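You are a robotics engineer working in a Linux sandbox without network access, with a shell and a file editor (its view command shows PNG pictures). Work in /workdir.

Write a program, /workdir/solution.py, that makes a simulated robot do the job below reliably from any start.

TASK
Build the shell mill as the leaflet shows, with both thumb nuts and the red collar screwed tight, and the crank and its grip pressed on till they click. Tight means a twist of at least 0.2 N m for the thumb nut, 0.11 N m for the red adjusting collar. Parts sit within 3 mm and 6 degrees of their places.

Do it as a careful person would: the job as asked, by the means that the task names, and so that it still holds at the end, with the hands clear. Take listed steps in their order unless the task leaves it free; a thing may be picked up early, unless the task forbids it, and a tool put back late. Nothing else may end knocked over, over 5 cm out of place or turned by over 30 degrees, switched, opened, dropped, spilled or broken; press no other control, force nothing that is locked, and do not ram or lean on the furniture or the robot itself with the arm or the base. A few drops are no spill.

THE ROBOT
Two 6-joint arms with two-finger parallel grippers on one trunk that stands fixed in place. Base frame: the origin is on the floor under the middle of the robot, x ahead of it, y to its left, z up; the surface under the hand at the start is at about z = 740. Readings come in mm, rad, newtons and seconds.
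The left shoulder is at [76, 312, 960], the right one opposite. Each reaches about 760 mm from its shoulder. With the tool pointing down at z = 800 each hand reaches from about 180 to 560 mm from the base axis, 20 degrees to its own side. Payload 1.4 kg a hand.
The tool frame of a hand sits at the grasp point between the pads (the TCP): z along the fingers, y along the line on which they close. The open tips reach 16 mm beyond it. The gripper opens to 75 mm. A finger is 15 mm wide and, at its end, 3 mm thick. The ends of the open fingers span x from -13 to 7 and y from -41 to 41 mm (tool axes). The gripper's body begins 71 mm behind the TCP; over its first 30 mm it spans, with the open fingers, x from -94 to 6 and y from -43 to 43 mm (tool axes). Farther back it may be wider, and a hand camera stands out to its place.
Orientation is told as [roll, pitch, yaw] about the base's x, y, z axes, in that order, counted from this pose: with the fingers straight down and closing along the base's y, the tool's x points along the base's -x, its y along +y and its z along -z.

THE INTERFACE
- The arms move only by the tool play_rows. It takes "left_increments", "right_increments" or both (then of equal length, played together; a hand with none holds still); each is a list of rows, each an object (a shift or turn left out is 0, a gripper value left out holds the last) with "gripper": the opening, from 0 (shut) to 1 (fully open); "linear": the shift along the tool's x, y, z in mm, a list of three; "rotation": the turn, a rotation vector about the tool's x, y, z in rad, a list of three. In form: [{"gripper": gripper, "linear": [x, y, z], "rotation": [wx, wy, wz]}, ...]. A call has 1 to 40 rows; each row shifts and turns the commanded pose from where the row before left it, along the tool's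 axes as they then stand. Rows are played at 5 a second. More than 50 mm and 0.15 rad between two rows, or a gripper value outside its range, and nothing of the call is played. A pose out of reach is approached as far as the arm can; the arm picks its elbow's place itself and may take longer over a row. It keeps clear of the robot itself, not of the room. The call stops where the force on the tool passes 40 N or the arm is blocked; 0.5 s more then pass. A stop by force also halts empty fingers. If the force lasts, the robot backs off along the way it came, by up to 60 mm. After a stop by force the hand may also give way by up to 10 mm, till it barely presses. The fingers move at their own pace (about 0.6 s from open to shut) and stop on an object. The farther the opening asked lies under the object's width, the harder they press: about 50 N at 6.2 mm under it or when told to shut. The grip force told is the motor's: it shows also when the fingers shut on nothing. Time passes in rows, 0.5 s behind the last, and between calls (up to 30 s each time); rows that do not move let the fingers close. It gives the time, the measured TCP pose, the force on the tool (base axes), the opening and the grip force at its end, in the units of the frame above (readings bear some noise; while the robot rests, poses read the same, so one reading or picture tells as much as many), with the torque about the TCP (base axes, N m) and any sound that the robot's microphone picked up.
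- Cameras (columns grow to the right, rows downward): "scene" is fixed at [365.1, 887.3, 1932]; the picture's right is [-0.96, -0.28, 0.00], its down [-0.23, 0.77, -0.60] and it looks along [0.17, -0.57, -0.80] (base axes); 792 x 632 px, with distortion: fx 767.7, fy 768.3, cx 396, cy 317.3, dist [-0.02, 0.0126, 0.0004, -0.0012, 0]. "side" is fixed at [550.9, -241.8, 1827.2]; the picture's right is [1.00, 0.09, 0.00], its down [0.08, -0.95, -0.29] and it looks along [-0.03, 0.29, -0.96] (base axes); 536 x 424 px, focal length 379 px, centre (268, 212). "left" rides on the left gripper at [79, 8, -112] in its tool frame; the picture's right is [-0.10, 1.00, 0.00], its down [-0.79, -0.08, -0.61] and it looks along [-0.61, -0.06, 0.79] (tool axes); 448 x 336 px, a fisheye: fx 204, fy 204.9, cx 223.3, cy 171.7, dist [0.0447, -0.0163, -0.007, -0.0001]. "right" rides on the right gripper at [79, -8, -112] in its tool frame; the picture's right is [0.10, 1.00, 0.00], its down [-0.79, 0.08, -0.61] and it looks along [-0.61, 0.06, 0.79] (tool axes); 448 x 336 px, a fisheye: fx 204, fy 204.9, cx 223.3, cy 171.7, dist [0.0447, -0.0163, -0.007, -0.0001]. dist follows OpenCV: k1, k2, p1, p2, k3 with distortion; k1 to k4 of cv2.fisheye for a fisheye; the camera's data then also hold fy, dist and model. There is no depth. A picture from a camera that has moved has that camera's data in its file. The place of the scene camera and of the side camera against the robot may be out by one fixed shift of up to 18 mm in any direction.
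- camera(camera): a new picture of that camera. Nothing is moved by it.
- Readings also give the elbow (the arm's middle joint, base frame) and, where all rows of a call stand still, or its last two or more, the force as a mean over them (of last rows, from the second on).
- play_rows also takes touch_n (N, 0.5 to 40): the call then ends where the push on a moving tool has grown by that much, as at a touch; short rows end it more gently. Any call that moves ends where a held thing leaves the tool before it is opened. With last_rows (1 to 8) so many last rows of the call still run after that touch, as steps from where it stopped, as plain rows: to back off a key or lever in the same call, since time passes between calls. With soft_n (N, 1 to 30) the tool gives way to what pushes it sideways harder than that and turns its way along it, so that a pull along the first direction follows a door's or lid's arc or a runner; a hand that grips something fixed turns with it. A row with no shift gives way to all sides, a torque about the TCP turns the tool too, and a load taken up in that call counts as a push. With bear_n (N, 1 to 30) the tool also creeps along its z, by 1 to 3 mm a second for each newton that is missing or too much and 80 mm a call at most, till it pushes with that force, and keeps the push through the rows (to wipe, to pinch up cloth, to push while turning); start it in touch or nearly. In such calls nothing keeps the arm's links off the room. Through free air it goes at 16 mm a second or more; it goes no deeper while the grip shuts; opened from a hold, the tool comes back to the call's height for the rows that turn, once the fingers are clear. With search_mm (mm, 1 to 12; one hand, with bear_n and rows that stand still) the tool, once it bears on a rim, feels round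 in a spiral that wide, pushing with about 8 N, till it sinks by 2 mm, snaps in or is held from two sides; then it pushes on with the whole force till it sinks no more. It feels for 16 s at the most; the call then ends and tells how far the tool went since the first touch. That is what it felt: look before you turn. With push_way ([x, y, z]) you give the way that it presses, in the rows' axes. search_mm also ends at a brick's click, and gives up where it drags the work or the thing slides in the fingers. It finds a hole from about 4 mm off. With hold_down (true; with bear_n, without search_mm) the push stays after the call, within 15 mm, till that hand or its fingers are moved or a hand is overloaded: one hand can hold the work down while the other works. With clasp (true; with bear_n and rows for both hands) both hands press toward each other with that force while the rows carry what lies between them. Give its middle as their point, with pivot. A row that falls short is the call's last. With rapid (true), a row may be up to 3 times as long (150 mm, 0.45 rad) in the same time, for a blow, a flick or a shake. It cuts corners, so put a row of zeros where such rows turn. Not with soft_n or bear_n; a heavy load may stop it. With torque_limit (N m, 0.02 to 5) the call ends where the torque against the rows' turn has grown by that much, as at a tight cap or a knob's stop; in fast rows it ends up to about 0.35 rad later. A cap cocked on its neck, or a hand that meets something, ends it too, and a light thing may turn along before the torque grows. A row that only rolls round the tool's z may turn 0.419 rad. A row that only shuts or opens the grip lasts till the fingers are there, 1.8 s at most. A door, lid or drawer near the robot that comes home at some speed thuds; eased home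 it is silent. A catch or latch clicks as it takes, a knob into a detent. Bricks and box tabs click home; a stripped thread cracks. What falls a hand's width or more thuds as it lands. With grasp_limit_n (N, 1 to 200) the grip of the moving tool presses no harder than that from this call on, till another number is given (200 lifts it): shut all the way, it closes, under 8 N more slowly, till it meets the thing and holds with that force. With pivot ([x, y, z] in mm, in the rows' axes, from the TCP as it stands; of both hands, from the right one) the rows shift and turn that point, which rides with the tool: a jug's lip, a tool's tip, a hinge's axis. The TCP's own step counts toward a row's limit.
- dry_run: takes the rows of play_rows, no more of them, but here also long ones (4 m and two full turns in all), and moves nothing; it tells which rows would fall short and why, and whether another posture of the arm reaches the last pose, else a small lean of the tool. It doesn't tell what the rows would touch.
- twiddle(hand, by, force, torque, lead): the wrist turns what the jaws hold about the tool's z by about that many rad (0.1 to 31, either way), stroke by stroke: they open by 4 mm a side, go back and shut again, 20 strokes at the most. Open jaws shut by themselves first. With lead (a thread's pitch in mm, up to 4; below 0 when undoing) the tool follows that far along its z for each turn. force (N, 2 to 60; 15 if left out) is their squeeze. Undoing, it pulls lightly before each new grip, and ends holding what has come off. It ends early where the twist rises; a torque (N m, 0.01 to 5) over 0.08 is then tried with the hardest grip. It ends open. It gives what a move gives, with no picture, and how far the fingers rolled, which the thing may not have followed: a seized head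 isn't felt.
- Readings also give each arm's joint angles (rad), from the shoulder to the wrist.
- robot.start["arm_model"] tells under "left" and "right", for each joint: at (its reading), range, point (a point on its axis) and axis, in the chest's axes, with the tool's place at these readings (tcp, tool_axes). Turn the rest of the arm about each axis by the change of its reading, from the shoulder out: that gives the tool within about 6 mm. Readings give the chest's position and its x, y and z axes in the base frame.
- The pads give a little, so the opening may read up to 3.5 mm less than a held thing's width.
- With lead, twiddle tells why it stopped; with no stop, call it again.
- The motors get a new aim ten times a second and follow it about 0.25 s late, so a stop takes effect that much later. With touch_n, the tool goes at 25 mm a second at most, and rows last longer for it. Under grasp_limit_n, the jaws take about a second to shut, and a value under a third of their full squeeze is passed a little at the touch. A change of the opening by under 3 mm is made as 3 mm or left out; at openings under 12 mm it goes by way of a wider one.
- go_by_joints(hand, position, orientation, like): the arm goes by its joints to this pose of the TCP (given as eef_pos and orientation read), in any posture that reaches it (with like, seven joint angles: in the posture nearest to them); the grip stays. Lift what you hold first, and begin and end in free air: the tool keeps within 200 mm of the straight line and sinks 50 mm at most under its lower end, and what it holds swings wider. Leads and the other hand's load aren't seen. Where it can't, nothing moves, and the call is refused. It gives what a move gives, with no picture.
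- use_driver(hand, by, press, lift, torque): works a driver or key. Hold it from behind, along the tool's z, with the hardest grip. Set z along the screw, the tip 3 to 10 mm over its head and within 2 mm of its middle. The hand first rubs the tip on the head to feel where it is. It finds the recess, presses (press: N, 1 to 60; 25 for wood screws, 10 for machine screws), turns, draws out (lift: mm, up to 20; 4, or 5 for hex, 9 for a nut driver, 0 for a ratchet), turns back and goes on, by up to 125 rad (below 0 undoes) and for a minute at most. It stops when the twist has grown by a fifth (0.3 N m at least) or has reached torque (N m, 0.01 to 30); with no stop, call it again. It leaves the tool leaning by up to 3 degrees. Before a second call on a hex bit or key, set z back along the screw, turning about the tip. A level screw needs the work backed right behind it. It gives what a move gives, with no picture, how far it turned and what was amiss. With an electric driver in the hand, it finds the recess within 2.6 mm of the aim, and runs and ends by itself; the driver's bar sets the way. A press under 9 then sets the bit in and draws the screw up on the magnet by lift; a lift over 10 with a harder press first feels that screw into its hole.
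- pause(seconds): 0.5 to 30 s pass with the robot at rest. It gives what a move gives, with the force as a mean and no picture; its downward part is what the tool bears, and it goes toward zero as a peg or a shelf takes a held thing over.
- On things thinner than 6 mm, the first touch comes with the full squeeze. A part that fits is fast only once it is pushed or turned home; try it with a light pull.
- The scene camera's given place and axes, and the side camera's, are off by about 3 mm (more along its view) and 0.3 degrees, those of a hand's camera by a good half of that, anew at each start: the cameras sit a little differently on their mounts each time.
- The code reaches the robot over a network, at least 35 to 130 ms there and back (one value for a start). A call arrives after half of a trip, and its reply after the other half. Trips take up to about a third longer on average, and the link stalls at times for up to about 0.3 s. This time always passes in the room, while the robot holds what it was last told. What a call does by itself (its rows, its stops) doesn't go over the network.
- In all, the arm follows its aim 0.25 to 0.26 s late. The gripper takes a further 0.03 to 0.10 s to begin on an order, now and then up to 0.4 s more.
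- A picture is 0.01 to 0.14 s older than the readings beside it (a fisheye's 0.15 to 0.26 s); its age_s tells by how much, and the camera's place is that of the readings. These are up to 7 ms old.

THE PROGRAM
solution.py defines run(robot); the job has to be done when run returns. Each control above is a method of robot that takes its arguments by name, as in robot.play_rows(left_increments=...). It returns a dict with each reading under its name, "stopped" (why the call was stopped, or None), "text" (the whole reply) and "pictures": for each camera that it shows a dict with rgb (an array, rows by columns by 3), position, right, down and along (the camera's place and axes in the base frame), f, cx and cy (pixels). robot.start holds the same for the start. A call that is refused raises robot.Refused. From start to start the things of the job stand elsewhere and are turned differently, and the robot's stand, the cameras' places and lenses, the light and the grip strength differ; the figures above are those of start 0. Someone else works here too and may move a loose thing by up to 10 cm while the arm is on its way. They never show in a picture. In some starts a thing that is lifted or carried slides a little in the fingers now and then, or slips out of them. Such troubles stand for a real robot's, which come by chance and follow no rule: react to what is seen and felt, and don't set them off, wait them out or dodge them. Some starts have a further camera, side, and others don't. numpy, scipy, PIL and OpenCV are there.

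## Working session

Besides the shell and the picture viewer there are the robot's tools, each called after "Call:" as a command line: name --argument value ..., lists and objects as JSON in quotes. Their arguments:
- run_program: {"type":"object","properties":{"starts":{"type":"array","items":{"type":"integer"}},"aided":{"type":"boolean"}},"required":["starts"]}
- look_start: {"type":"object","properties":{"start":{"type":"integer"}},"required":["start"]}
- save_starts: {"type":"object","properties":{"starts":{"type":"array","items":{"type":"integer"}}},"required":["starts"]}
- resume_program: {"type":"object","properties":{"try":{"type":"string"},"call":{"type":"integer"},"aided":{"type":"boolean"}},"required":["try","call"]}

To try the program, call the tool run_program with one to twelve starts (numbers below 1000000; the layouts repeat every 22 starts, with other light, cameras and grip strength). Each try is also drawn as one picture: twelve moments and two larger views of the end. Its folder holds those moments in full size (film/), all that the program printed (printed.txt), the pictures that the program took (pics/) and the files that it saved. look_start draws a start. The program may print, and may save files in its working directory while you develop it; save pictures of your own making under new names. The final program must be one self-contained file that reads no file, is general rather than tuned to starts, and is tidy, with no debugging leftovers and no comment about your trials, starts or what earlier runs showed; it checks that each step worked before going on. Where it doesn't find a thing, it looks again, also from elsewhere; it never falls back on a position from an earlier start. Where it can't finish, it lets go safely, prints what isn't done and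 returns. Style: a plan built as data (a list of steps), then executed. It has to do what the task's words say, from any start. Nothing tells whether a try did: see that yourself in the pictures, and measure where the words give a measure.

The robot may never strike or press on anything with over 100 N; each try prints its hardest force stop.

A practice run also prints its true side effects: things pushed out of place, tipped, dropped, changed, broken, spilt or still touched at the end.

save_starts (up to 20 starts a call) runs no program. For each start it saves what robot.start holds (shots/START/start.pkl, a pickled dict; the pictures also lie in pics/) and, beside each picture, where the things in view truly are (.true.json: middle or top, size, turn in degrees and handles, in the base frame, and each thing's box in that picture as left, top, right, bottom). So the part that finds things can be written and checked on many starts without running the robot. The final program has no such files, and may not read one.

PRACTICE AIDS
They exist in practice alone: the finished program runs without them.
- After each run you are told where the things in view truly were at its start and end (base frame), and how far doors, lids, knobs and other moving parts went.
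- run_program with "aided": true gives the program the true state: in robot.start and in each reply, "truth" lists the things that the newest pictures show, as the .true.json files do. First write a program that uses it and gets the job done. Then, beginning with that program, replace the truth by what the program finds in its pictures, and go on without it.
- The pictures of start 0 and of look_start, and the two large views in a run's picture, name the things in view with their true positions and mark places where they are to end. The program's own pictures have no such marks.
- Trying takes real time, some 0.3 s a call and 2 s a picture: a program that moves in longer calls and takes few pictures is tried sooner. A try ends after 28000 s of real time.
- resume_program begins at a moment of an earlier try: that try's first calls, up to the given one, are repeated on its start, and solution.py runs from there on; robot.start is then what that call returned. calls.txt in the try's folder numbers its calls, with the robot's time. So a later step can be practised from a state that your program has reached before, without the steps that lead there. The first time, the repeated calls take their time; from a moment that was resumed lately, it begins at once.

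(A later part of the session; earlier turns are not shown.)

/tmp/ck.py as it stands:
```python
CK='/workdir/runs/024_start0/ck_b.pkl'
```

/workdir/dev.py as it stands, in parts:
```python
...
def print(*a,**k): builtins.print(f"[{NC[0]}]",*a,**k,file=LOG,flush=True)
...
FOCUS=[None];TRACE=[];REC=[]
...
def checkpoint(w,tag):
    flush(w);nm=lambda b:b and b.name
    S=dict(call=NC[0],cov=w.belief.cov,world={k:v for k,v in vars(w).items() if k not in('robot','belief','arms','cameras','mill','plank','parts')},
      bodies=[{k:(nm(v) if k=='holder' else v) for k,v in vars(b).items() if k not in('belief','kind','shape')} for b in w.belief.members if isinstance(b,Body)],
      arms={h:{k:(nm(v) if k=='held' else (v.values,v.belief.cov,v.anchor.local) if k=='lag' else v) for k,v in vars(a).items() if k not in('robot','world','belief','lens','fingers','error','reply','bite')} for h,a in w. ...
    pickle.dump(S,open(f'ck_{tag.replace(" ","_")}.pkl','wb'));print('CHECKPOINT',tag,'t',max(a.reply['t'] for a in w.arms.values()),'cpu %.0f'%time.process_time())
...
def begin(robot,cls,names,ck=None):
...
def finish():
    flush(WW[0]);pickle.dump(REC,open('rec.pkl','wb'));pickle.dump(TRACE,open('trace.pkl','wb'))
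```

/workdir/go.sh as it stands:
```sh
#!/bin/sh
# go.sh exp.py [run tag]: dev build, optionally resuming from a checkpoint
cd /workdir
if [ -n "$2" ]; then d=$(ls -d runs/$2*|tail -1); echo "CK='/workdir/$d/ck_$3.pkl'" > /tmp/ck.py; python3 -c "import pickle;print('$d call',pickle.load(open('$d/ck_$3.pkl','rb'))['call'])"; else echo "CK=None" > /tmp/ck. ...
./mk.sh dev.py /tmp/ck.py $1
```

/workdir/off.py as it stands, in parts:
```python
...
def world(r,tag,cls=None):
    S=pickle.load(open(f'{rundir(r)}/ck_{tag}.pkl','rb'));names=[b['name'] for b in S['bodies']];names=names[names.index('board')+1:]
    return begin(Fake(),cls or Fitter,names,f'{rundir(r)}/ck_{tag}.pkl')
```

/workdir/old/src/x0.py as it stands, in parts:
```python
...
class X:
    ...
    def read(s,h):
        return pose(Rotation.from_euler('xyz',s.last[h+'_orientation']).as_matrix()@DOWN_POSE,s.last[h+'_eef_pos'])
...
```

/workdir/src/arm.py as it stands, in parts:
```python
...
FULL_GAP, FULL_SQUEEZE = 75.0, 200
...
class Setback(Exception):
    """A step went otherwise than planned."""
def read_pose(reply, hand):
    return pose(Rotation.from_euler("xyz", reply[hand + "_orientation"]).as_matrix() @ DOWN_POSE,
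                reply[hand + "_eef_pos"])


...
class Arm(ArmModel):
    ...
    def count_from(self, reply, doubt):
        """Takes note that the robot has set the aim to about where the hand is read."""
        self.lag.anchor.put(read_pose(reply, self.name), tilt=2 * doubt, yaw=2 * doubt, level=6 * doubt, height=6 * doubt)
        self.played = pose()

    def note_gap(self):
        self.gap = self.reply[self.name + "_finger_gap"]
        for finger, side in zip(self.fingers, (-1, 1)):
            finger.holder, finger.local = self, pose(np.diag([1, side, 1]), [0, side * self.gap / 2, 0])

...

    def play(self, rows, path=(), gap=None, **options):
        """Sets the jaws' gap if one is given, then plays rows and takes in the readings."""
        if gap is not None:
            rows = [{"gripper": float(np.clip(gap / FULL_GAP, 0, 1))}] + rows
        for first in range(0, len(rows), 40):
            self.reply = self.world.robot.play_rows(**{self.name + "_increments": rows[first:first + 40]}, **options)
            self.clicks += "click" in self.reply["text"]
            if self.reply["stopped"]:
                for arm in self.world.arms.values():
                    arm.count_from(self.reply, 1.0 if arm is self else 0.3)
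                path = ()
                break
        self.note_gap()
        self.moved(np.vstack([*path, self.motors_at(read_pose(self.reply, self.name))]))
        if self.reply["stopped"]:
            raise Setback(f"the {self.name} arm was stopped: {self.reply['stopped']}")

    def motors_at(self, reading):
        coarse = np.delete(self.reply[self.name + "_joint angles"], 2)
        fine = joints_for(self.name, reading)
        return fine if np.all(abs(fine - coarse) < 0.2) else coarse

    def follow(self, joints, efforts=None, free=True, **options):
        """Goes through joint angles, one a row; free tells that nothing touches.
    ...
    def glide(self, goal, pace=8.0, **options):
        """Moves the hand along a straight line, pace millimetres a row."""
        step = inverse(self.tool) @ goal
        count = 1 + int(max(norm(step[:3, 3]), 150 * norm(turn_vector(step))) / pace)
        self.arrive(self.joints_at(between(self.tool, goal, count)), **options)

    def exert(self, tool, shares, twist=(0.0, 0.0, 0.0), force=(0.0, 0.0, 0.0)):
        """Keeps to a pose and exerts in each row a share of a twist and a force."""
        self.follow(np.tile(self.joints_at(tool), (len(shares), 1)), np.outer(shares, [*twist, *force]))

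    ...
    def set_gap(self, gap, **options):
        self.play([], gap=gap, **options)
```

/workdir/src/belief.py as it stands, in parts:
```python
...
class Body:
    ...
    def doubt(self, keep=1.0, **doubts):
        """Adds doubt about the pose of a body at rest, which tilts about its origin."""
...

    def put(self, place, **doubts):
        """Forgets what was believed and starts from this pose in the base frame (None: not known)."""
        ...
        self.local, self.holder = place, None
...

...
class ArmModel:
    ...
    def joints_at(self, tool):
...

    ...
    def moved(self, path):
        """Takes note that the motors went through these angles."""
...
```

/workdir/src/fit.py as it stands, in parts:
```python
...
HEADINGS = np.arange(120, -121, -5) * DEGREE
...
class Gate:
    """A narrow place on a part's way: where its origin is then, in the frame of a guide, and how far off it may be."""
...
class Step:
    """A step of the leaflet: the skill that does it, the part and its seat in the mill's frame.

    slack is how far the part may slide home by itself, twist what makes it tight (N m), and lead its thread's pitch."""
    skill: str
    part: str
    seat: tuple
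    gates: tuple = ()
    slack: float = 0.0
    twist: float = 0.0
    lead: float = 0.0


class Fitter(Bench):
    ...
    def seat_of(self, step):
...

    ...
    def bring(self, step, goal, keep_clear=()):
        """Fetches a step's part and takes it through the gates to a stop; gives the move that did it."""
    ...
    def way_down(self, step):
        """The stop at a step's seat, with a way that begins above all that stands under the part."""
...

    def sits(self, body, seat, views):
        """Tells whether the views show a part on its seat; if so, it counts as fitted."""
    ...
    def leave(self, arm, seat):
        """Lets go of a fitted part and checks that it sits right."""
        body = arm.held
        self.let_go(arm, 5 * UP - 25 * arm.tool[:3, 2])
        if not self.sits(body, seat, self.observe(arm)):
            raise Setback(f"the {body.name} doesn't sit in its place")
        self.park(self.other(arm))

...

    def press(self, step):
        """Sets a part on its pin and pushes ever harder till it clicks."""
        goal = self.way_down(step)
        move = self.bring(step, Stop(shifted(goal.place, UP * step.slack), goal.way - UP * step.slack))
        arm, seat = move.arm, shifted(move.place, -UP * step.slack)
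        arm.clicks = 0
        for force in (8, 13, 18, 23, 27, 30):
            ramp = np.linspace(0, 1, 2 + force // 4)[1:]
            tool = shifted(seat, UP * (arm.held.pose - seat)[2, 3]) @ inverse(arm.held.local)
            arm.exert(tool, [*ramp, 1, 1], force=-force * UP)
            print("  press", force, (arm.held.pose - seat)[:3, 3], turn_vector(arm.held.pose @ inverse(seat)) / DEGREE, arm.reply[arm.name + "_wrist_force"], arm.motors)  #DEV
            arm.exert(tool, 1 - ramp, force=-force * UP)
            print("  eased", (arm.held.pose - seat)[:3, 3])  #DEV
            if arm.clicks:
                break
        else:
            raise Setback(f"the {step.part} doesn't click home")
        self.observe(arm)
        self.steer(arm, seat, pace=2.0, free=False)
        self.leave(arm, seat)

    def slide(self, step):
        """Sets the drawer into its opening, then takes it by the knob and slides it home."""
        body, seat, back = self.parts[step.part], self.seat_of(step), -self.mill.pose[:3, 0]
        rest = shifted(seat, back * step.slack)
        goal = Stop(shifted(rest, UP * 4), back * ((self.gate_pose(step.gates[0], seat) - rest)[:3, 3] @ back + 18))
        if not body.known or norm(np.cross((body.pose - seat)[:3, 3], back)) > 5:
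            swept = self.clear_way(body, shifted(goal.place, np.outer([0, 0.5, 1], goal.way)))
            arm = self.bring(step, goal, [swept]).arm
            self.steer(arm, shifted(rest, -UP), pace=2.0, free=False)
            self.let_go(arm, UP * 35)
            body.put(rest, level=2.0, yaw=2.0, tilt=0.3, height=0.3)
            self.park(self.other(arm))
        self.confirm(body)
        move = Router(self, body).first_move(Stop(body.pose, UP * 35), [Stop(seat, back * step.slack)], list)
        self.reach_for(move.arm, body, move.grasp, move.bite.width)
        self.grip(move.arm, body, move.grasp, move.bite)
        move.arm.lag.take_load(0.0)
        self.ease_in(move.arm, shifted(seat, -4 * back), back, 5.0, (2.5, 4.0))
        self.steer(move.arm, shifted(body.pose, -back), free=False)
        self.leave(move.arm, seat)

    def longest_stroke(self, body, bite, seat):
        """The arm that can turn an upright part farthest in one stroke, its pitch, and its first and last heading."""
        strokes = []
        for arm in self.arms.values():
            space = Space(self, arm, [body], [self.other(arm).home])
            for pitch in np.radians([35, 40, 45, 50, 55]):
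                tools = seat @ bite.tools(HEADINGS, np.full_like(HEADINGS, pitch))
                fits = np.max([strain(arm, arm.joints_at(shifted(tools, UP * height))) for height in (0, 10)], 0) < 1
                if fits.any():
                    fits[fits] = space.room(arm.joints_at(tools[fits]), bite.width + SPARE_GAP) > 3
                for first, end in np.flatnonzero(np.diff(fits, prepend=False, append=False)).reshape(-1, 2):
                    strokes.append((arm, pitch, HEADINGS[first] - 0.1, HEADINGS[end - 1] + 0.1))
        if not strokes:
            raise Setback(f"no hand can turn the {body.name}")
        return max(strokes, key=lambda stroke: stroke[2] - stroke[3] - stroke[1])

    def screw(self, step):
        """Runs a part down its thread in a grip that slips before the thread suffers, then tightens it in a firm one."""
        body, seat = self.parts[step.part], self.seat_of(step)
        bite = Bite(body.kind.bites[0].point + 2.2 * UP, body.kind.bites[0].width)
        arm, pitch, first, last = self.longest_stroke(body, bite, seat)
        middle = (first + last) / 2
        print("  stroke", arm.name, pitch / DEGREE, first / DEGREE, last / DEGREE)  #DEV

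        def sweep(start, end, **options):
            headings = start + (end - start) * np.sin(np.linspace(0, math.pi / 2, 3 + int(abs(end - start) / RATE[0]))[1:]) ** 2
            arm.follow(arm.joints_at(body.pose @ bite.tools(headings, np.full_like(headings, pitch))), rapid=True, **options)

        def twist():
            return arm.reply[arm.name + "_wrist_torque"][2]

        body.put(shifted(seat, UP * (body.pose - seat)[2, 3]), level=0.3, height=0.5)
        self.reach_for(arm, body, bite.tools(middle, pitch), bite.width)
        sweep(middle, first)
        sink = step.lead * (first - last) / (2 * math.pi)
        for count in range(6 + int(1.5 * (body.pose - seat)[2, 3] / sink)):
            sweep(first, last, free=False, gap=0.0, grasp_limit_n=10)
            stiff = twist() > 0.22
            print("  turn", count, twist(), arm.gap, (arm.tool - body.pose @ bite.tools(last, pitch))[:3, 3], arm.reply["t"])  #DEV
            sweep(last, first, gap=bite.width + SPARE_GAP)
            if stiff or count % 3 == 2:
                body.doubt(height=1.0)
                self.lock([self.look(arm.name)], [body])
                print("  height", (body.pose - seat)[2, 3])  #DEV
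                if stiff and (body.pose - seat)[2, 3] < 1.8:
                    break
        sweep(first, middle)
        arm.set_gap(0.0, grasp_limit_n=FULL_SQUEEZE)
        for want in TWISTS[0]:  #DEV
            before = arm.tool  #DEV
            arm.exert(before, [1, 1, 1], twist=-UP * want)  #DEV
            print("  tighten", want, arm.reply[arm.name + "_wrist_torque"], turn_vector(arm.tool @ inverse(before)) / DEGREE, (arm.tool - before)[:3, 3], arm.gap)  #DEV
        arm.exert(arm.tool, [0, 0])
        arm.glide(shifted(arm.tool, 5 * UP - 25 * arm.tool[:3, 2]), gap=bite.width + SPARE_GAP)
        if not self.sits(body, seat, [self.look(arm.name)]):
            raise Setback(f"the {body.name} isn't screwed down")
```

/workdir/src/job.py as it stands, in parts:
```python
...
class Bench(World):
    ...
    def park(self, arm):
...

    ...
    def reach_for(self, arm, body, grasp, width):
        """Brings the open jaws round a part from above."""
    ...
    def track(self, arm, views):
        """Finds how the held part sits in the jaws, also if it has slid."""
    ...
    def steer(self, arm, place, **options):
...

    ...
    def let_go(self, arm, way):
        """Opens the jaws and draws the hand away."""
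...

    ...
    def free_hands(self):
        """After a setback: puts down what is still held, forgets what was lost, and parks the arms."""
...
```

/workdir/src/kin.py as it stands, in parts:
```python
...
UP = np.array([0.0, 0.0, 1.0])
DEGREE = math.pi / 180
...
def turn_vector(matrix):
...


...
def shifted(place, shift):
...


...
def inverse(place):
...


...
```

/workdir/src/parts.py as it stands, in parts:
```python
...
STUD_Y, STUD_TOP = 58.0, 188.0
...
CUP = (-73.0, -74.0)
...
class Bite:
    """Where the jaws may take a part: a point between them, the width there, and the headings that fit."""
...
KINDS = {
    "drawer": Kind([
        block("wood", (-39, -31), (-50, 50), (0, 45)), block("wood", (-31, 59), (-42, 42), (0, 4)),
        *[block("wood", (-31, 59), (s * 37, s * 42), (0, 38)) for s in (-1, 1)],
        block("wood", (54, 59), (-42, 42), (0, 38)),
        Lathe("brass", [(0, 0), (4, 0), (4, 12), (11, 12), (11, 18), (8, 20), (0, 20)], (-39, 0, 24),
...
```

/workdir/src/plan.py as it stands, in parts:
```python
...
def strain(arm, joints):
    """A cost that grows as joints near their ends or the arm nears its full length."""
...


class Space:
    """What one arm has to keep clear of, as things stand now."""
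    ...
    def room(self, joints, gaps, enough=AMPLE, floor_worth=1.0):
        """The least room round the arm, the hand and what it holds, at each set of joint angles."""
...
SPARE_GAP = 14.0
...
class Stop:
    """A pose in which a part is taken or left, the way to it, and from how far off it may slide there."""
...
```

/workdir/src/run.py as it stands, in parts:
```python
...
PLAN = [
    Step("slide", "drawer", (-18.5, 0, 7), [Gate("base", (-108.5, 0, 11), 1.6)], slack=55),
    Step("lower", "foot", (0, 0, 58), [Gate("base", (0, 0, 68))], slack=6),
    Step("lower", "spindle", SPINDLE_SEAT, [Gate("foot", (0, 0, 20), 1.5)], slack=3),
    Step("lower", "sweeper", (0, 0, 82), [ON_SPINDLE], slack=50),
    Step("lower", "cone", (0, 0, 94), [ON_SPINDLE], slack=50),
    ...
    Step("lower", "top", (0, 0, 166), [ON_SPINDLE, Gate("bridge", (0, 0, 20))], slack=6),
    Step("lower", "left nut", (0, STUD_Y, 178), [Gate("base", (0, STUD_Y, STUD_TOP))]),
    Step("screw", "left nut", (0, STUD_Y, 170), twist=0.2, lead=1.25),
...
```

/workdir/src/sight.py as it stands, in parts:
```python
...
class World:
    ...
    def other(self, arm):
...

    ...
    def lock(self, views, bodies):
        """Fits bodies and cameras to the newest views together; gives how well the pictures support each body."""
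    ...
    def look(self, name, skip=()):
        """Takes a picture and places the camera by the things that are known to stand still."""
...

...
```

View /workdir/v/leaf.png

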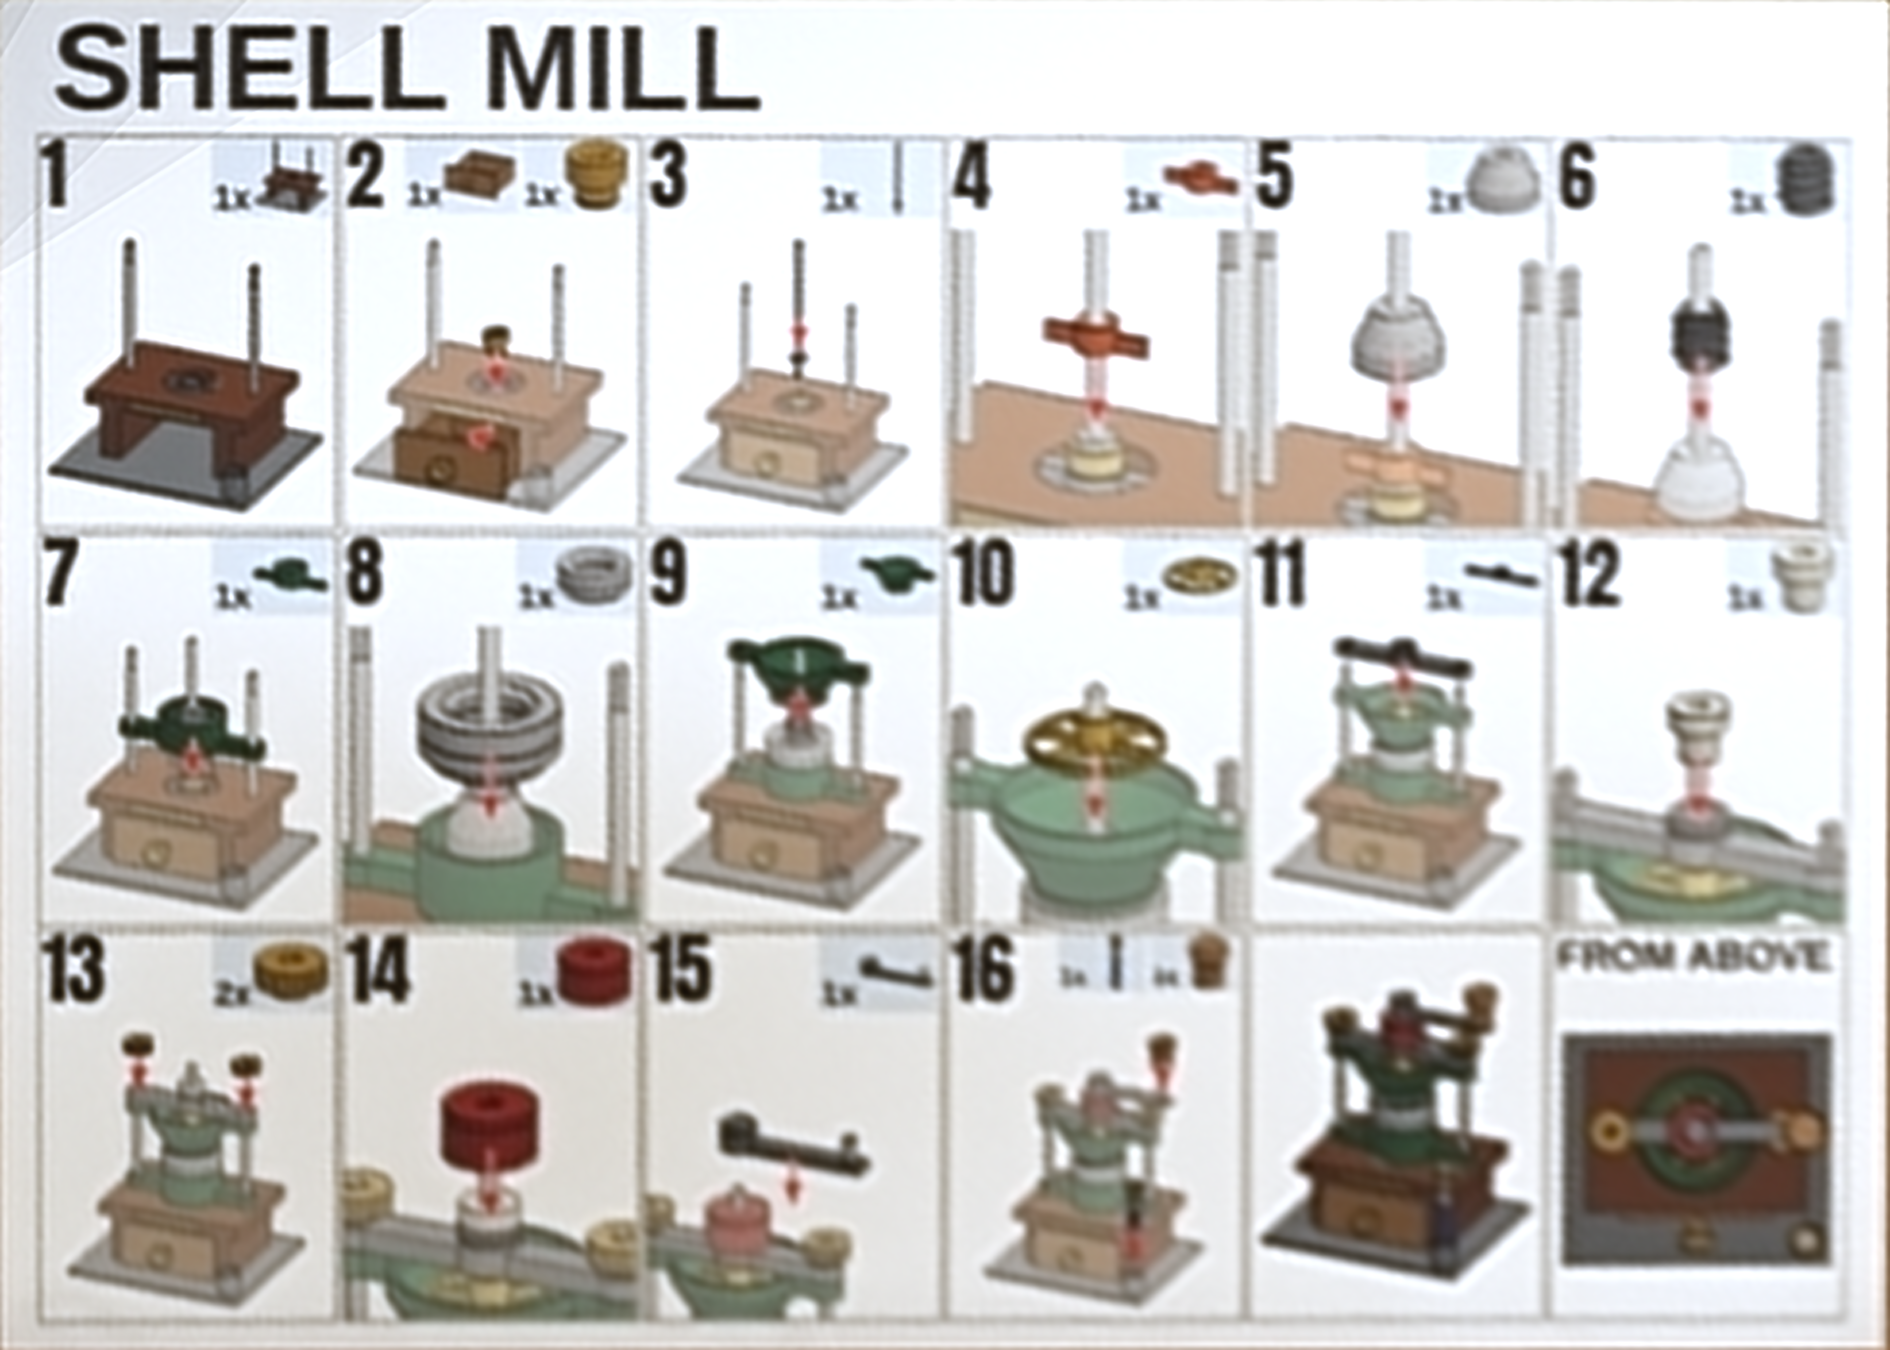

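```bash
cd /workdir && python3 - <<'E'
s=open('src/arm.py').read()
a=s.index('    def play(');b=s.index('    def motors_at')
s=s[:a]+'''    def play(self, rows, path=(), gap=None, **options):
        """Sets the jaws' gap if one is given, then plays rows and takes in the readings."""
        if gap is not None:
            rows = [{"gripper": float(np.clip(gap / FULL_GAP, 0, 1))}] + rows
        for first in range(0, len(rows), 40):
            reply = self.reply = self.world.robot.play_rows(**{self.name + "_increments": rows[first:first + 40]}, **options)
            self.clicks += "click" in reply["text"]
            halt = reply["stopped"] or next((line for line in reply["text"].splitlines() if "out of reach" in line), None)
            if halt:
                self.count_from(reply, 1.0)
                if reply["stopped"]:
                    self.world.other(self).count_from(reply, 0.3)
                break
        self.note_gap()
        self.moved(np.vstack([*(() if halt else path), self.motors_at(read_pose(reply, self.name))]))
        if halt:
            raise Setback(halt)

'''+s[b:]
s=s.replace('''np.outer(shares, [*twist, *force]))''','''np.outer(shares, [*twist, *force]), rapid=True)''')
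open('src/arm.py','w').write(s)

s=open('src/fit.py').read()
s=s.replace('''    slack is how far the part may slide home by itself, twist what makes it tight (N m), and lead its thread's pitch."""''','''    slack is how far short of its seat the part may be let go, or is set on before it is pushed or screwed home;
    twist is what makes it tight (N m), and lead its thread's pitch."""''')
a=s.index('    def press(');b=s.index('    def slide(')
s=s[:a]+'''    def set_on(self, step):
        """Brings a part to where it rests on its thread or pin."""
        goal = self.way_down(step)
        return self.bring(step, Stop(shifted(goal.place, UP * step.slack), goal.way - UP * step.slack))

    def press(self, step):
        """Sets a part on its pin and pushes ever harder till it clicks."""
        move = self.set_on(step)
        arm, body, seat = move.arm, move.arm.held, shifted(move.place, -UP * step.slack)
        self.park(self.other(arm))
        arm.clicks = 0
        for force in (5, 14, 19, 24, 29, 29):
            ramp = np.linspace(1 / force, 1, 2 + force // 6)
            arm.exert(shifted(seat, UP * (body.pose - seat)[2, 3]) @ inverse(body.local), [*ramp, *ramp[::-1], ramp[0]], force=-force * UP)
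            print("  press", force, (body.pose - seat)[:3, 3], turn_vector(body.pose @ inverse(seat)) / DEGREE)  #DEV
            self.track(arm, [self.look(arm.name)])
            print("  seen", (body.pose - seat)[:3, 3], turn_vector(body.pose @ inverse(seat)) / DEGREE)  #DEV
            if arm.clicks:
                break
        else:
            raise Setback(f"the {step.part} doesn't click home")
        self.steer(arm, seat, pace=2.0, free=False)
        self.leave(arm, seat)

'''+s[b:]
a=s.index('    def longest_stroke(')
s=s[:a]+'''    def screw(self, step):
        """Sets a part on its thread and runs it down; if the step names a twist, also tightens it."""
        body, seat = self.parts[step.part], self.seat_of(step)
        if not body.fitted:
            move = self.set_on(step)
            self.leave(move.arm, move.place)
        turner = Turner(self, body, seat)
        turner.run_down(step)
        self.draw_back(turner.arm, turner.bite.width)
        if not self.sits(body, seat, [self.look(turner.arm.name)]):
            raise Setback(f"the {body.name} isn't screwed down")


class Turner:
    """Screws a part down an upright thread, stroke by stroke, with the arm that can swing farthest round it."""

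    def __init__(self, world, body, seat):
        self.world, self.body, self.seat = world, body, seat
        self.bite = Bite(body.kind.bites[0].point + 2.2 * UP, body.kind.bites[0].width)
        strokes = [stroke for arm in world.arms.values() for stroke in self.strokes(arm)]
        if not strokes:
            raise Setback(f"no hand can turn the {body.name}")
        self.arm, self.pitch, self.first, self.last = max(strokes, key=lambda stroke: stroke[2] - stroke[3] - stroke[1])
        self.heading = (self.first + self.last) / 2
        print("  stroke", self.arm.name, self.pitch / DEGREE, self.first / DEGREE, self.last / DEGREE)  #DEV

    def strokes(self, arm):
        """The swings that an arm has reach and room for: the arm, the hand's pitch, its first and last heading."""
        space = Space(self.world, arm, [self.body], [self.world.other(arm).home])
        for pitch in np.radians([35, 40, 45, 50, 55]):
            tools = self.seat @ self.bite.tools(HEADINGS, np.full_like(HEADINGS, pitch))
            fits = np.max([strain(arm, arm.joints_at(shifted(tools, UP * height))) for height in (0, 10)], 0) < 1
            if fits.any():
                fits[fits] = space.room(arm.joints_at(tools[fits]), self.bite.width + SPARE_GAP) > 3
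            for first, end in np.flatnonzero(np.diff(fits, prepend=False, append=False)).reshape(-1, 2):
                yield arm, pitch, HEADINGS[first] - 0.1, HEADINGS[end - 1] + 0.1

    @property
    def height(self):
        return (self.body.pose - self.seat)[2, 3]

    @property
    def twist(self):
        return self.arm.reply[self.arm.name + "_wrist_torque"][2]

    def swing(self, heading, **options):
        shares = np.sin(np.linspace(0, math.pi / 2, 3 + int(abs(heading - self.heading) / 0.2))[1:]) ** 2
        headings, self.heading = self.heading + (heading - self.heading) * shares, heading
        tools = self.body.pose @ self.bite.tools(headings, np.full_like(headings, self.pitch))
        self.arm.follow(self.arm.joints_at(tools), rapid=True, **options)

    def turns_freely(self, pieces):
        """Makes a stroke in a light grip; ends it where the part resists or slips between the jaws."""
        for index, heading in enumerate(np.linspace(self.heading, self.last, pieces + 1)[1:]):
            gap = self.arm.gap
            self.swing(heading, free=False, **({} if index else dict(gap=0.0, grasp_limit_n=10)))
            print("   piece", self.twist, self.arm.gap, (self.arm.tool - self.body.pose @ self.bite.tools(heading, self.pitch))[:3, 3])  #DEV
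            if self.twist > 0.2 or (index and abs(self.arm.gap - gap) > 0.45):
                return False
        return True

    def tighten(self, twist):
        """Turns on in small steps in a firm grip; tells if the part withstands well over the twist before the stroke ends."""
        arm, withstood = self.arm, 0
        arm.set_gap(0.0, grasp_limit_n=FULL_SQUEEZE)
        for _ in range(60):
            before = arm.tool
            arm.exert(before, [1, 1], twist=-UP * (0.4 + 2 * twist))
            angle = turn_vector(arm.tool @ inverse(before))[2]
            self.heading += angle
            withstood = withstood + 1 if self.twist > twist + 0.25 and abs(angle) < 0.015 else 0
            print("   tighten", self.twist, round(angle / DEGREE, 2), (arm.tool - self.body.pose @ self.bite.tools(self.heading, self.pitch))[:3, 3], arm.gap)  #DEV
            if withstood == 2 or self.heading < self.last - 0.08:
                break
        arm.exert(arm.tool, [0])
        return withstood == 2

    def run_down(self, step):
        """Turns the part till it is tight, or with no twist asked till it is at the height of its seat."""
        arm, body, sink = self.arm, self.body, step.lead * (self.first - self.last) / (2 * math.pi)
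        body.put(shifted(self.seat, UP * self.height), level=0.3, height=0.5)
        self.world.reach_for(arm, body, self.bite.tools(self.heading, self.pitch), self.bite.width)
        for count in range(8 + int(1.5 * self.height / sink)):
            self.swing(self.first, gap=self.bite.width + SPARE_GAP)
            near = self.height < 2.2
            if near or count % 3 == 0:
                body.doubt(height=0.6)
                self.world.lock([self.world.look(arm.name)], [body])
                print("  height", count, round(self.height, 2), (arm.tool - body.pose @ self.bite.tools(self.heading, self.pitch))[:3, 3], arm.reply["t"])  #DEV
            if not step.twist and self.height < 0.9:
                return
            if not self.turns_freely(3 if near and step.twist else 1) and near and (not step.twist or self.tighten(step.twist)):
                return
            body.local = shifted(body.local, -UP * sink)
        raise Setback(f"the {body.name} doesn't come tight")
'''
s=s.replace('''        self.let_go(arm, 5 * UP - 25 * arm.tool[:3, 2])
''','''        self.let_go(arm, 5 * UP - 25 * arm.tool[:3, 2])
''')
s=s.replace('''        self.draw_back(turner.arm, turner.bite.width)
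''','''        turner.arm.glide(shifted(turner.arm.tool, 5 * UP - 25 * turner.arm.tool[:3, 2]), gap=turner.bite.width + SPARE_GAP)
''')
open('src/fit.py','w').write(s)

s=open('src/run.py').read()
a=s.index('    Step("lower", "left nut"')
s=s[:a]+'''    Step("screw", "left nut", (0, STUD_Y, 170), [Gate("base", (0, STUD_Y, STUD_TOP))], slack=8, lead=1.25),
    Step("screw", "right nut", (0, -STUD_Y, 170), [Gate("base", (0, -STUD_Y, STUD_TOP))], slack=8, lead=1.25, twist=0.2),
    Step("screw", "left nut", (0, STUD_Y, 170), [Gate("base", (0, STUD_Y, STUD_TOP))], slack=8, lead=1.25, twist=0.2),
    Step("screw", "collar", (0, 0, 172), [Gate("bridge", (0, 0, 29))], slack=4.5, lead=1.75, twist=0.11),
    Step("press", "crank", (0, 0, 195), [Gate("collar", (0, 0, 35))], slack=4),
    Step("lower", "brush", (*CUP, 8), [Gate("base", (*CUP, 29))], slack=6),
    Step("press", "grip", (0, -73.5, 201), [Gate("crank", (0, -73.5, 22))], slack=5),
]
'''
open('src/run.py','w').write(s)
E
cat > exp3.py <<'E'
NAMES=[k for k in KINDS if k!='nut']+['left nut','right nut']
def run(robot):
    w=begin(robot,Fitter,NAMES,CK)
    for i in (12,13,14,15,16,17,18,0):
        s=PLAN[i];FOCUS[0]=s.part;checkpoint(w,str(i))
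        try: getattr(w,s.skill)(s)
        except Exception:
            print(traceback.format_exc()[-500:]);checkpoint(w,f'fail{i}')
            try:
                for a in w.arms.values():
                    if a.held: b=a.held;w.let_go(a,-25*a.tool[:3,2]);b.fitted=True
                w.free_hands()
            except Exception: print(traceback.format_exc());break
    checkpoint(w,'end');finish()
E
./go.sh exp3.py 020 end
```

```text
runs/020_start0 call 529
```

Call:
resume_program --try "020_start0" --call 529 --aided true

```text
start 0: the program ran to its end; ended at 1744 s after 663 calls; force stops 0; side effects: none; picture: runs/026_start0/film.png
truly, at the start (base frame, mm): meal drawer middle [550.0, -130.0, 771.0], turned -90.0 degrees; brass foot bush middle [332.0, -1.0, 759.0], turned -8.0 degrees; mill spindle middle [580.0, 195.0, 822.0], turned -90.0 degrees; orange sweeper middle [342.0, -148.0, 755.0], turned 129.0 degrees; cone burr middle [452.0, 273.0, 761.0], turned 81.0 degrees; feed worm middle [347.0, -246.0, 761.0], turned 78.0 degrees; burr housing middle [590.0, 310.0, 765.0], turned -90.0 degrees; ring burr middle [415.0, -260.0, 762.0], turned -90.0 degrees; green hopper middle [549.0, -320.0, 769.0], turned -5.0 degrees; finger guard middle [465.0, 354.0, 756.0], turned 121.0 degrees; mill bridge middle [619.0, 468.0, 759.0], turned -82.0 degrees; white top bush middle [543.0, 197.0, 760.0], turned 46.0 degrees; burr brush middle [540.0, 420.0, 794.0], turned -90.0 degrees; thumb nut middle [386.0, 66.0, 756.0], turned 133.0 degrees; thumb nut middle [351.0, 212.0, 756.0], turned 139.0 degrees; red adjusting collar middle [363.0, 410.0, 760.0], turned -59.0 degrees
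truly, at the end (base frame, mm): meal drawer middle [549.0, -131.0, 771.0], turned -90.0 degrees; mill spindle middle [554.0, 47.0, 883.0], turned -93.0 degrees; feed worm middle [554.0, 47.0, 879.0], turned 143.0 degrees; burr housing middle [554.0, 48.0, 833.0], turned -91.0 degrees; ring burr middle [555.0, 47.0, 856.0], turned -50.0 degrees; green hopper middle [554.0, 48.0, 889.0], turned 89.0 degrees; finger guard middle [554.0, 47.0, 899.0], turned 90.0 degrees; mill bridge middle [554.0, 48.0, 919.0], turned -91.0 degrees; burr brush middle [539.0, 419.0, 794.0], turned -90.0 degrees; thumb nut middle [554.0, 106.0, 926.0], turned 118.0 degrees; thumb nut middle [553.0, -10.0, 926.0], turned 67.0 degrees; red adjusting collar middle [554.0, 48.0, 932.0], turned -115.0 degrees; mill crank middle [555.0, 12.0, 956.0], turned -89.0 degrees; wooden crank grip middle [380.0, -374.0, 766.0], turned -132.0 degrees; mill stand middle [541.0, 48.0, 842.0], turned -91.0 degrees; mill board middle [479.0, 49.0, 754.0], turned -90.0 degrees
```

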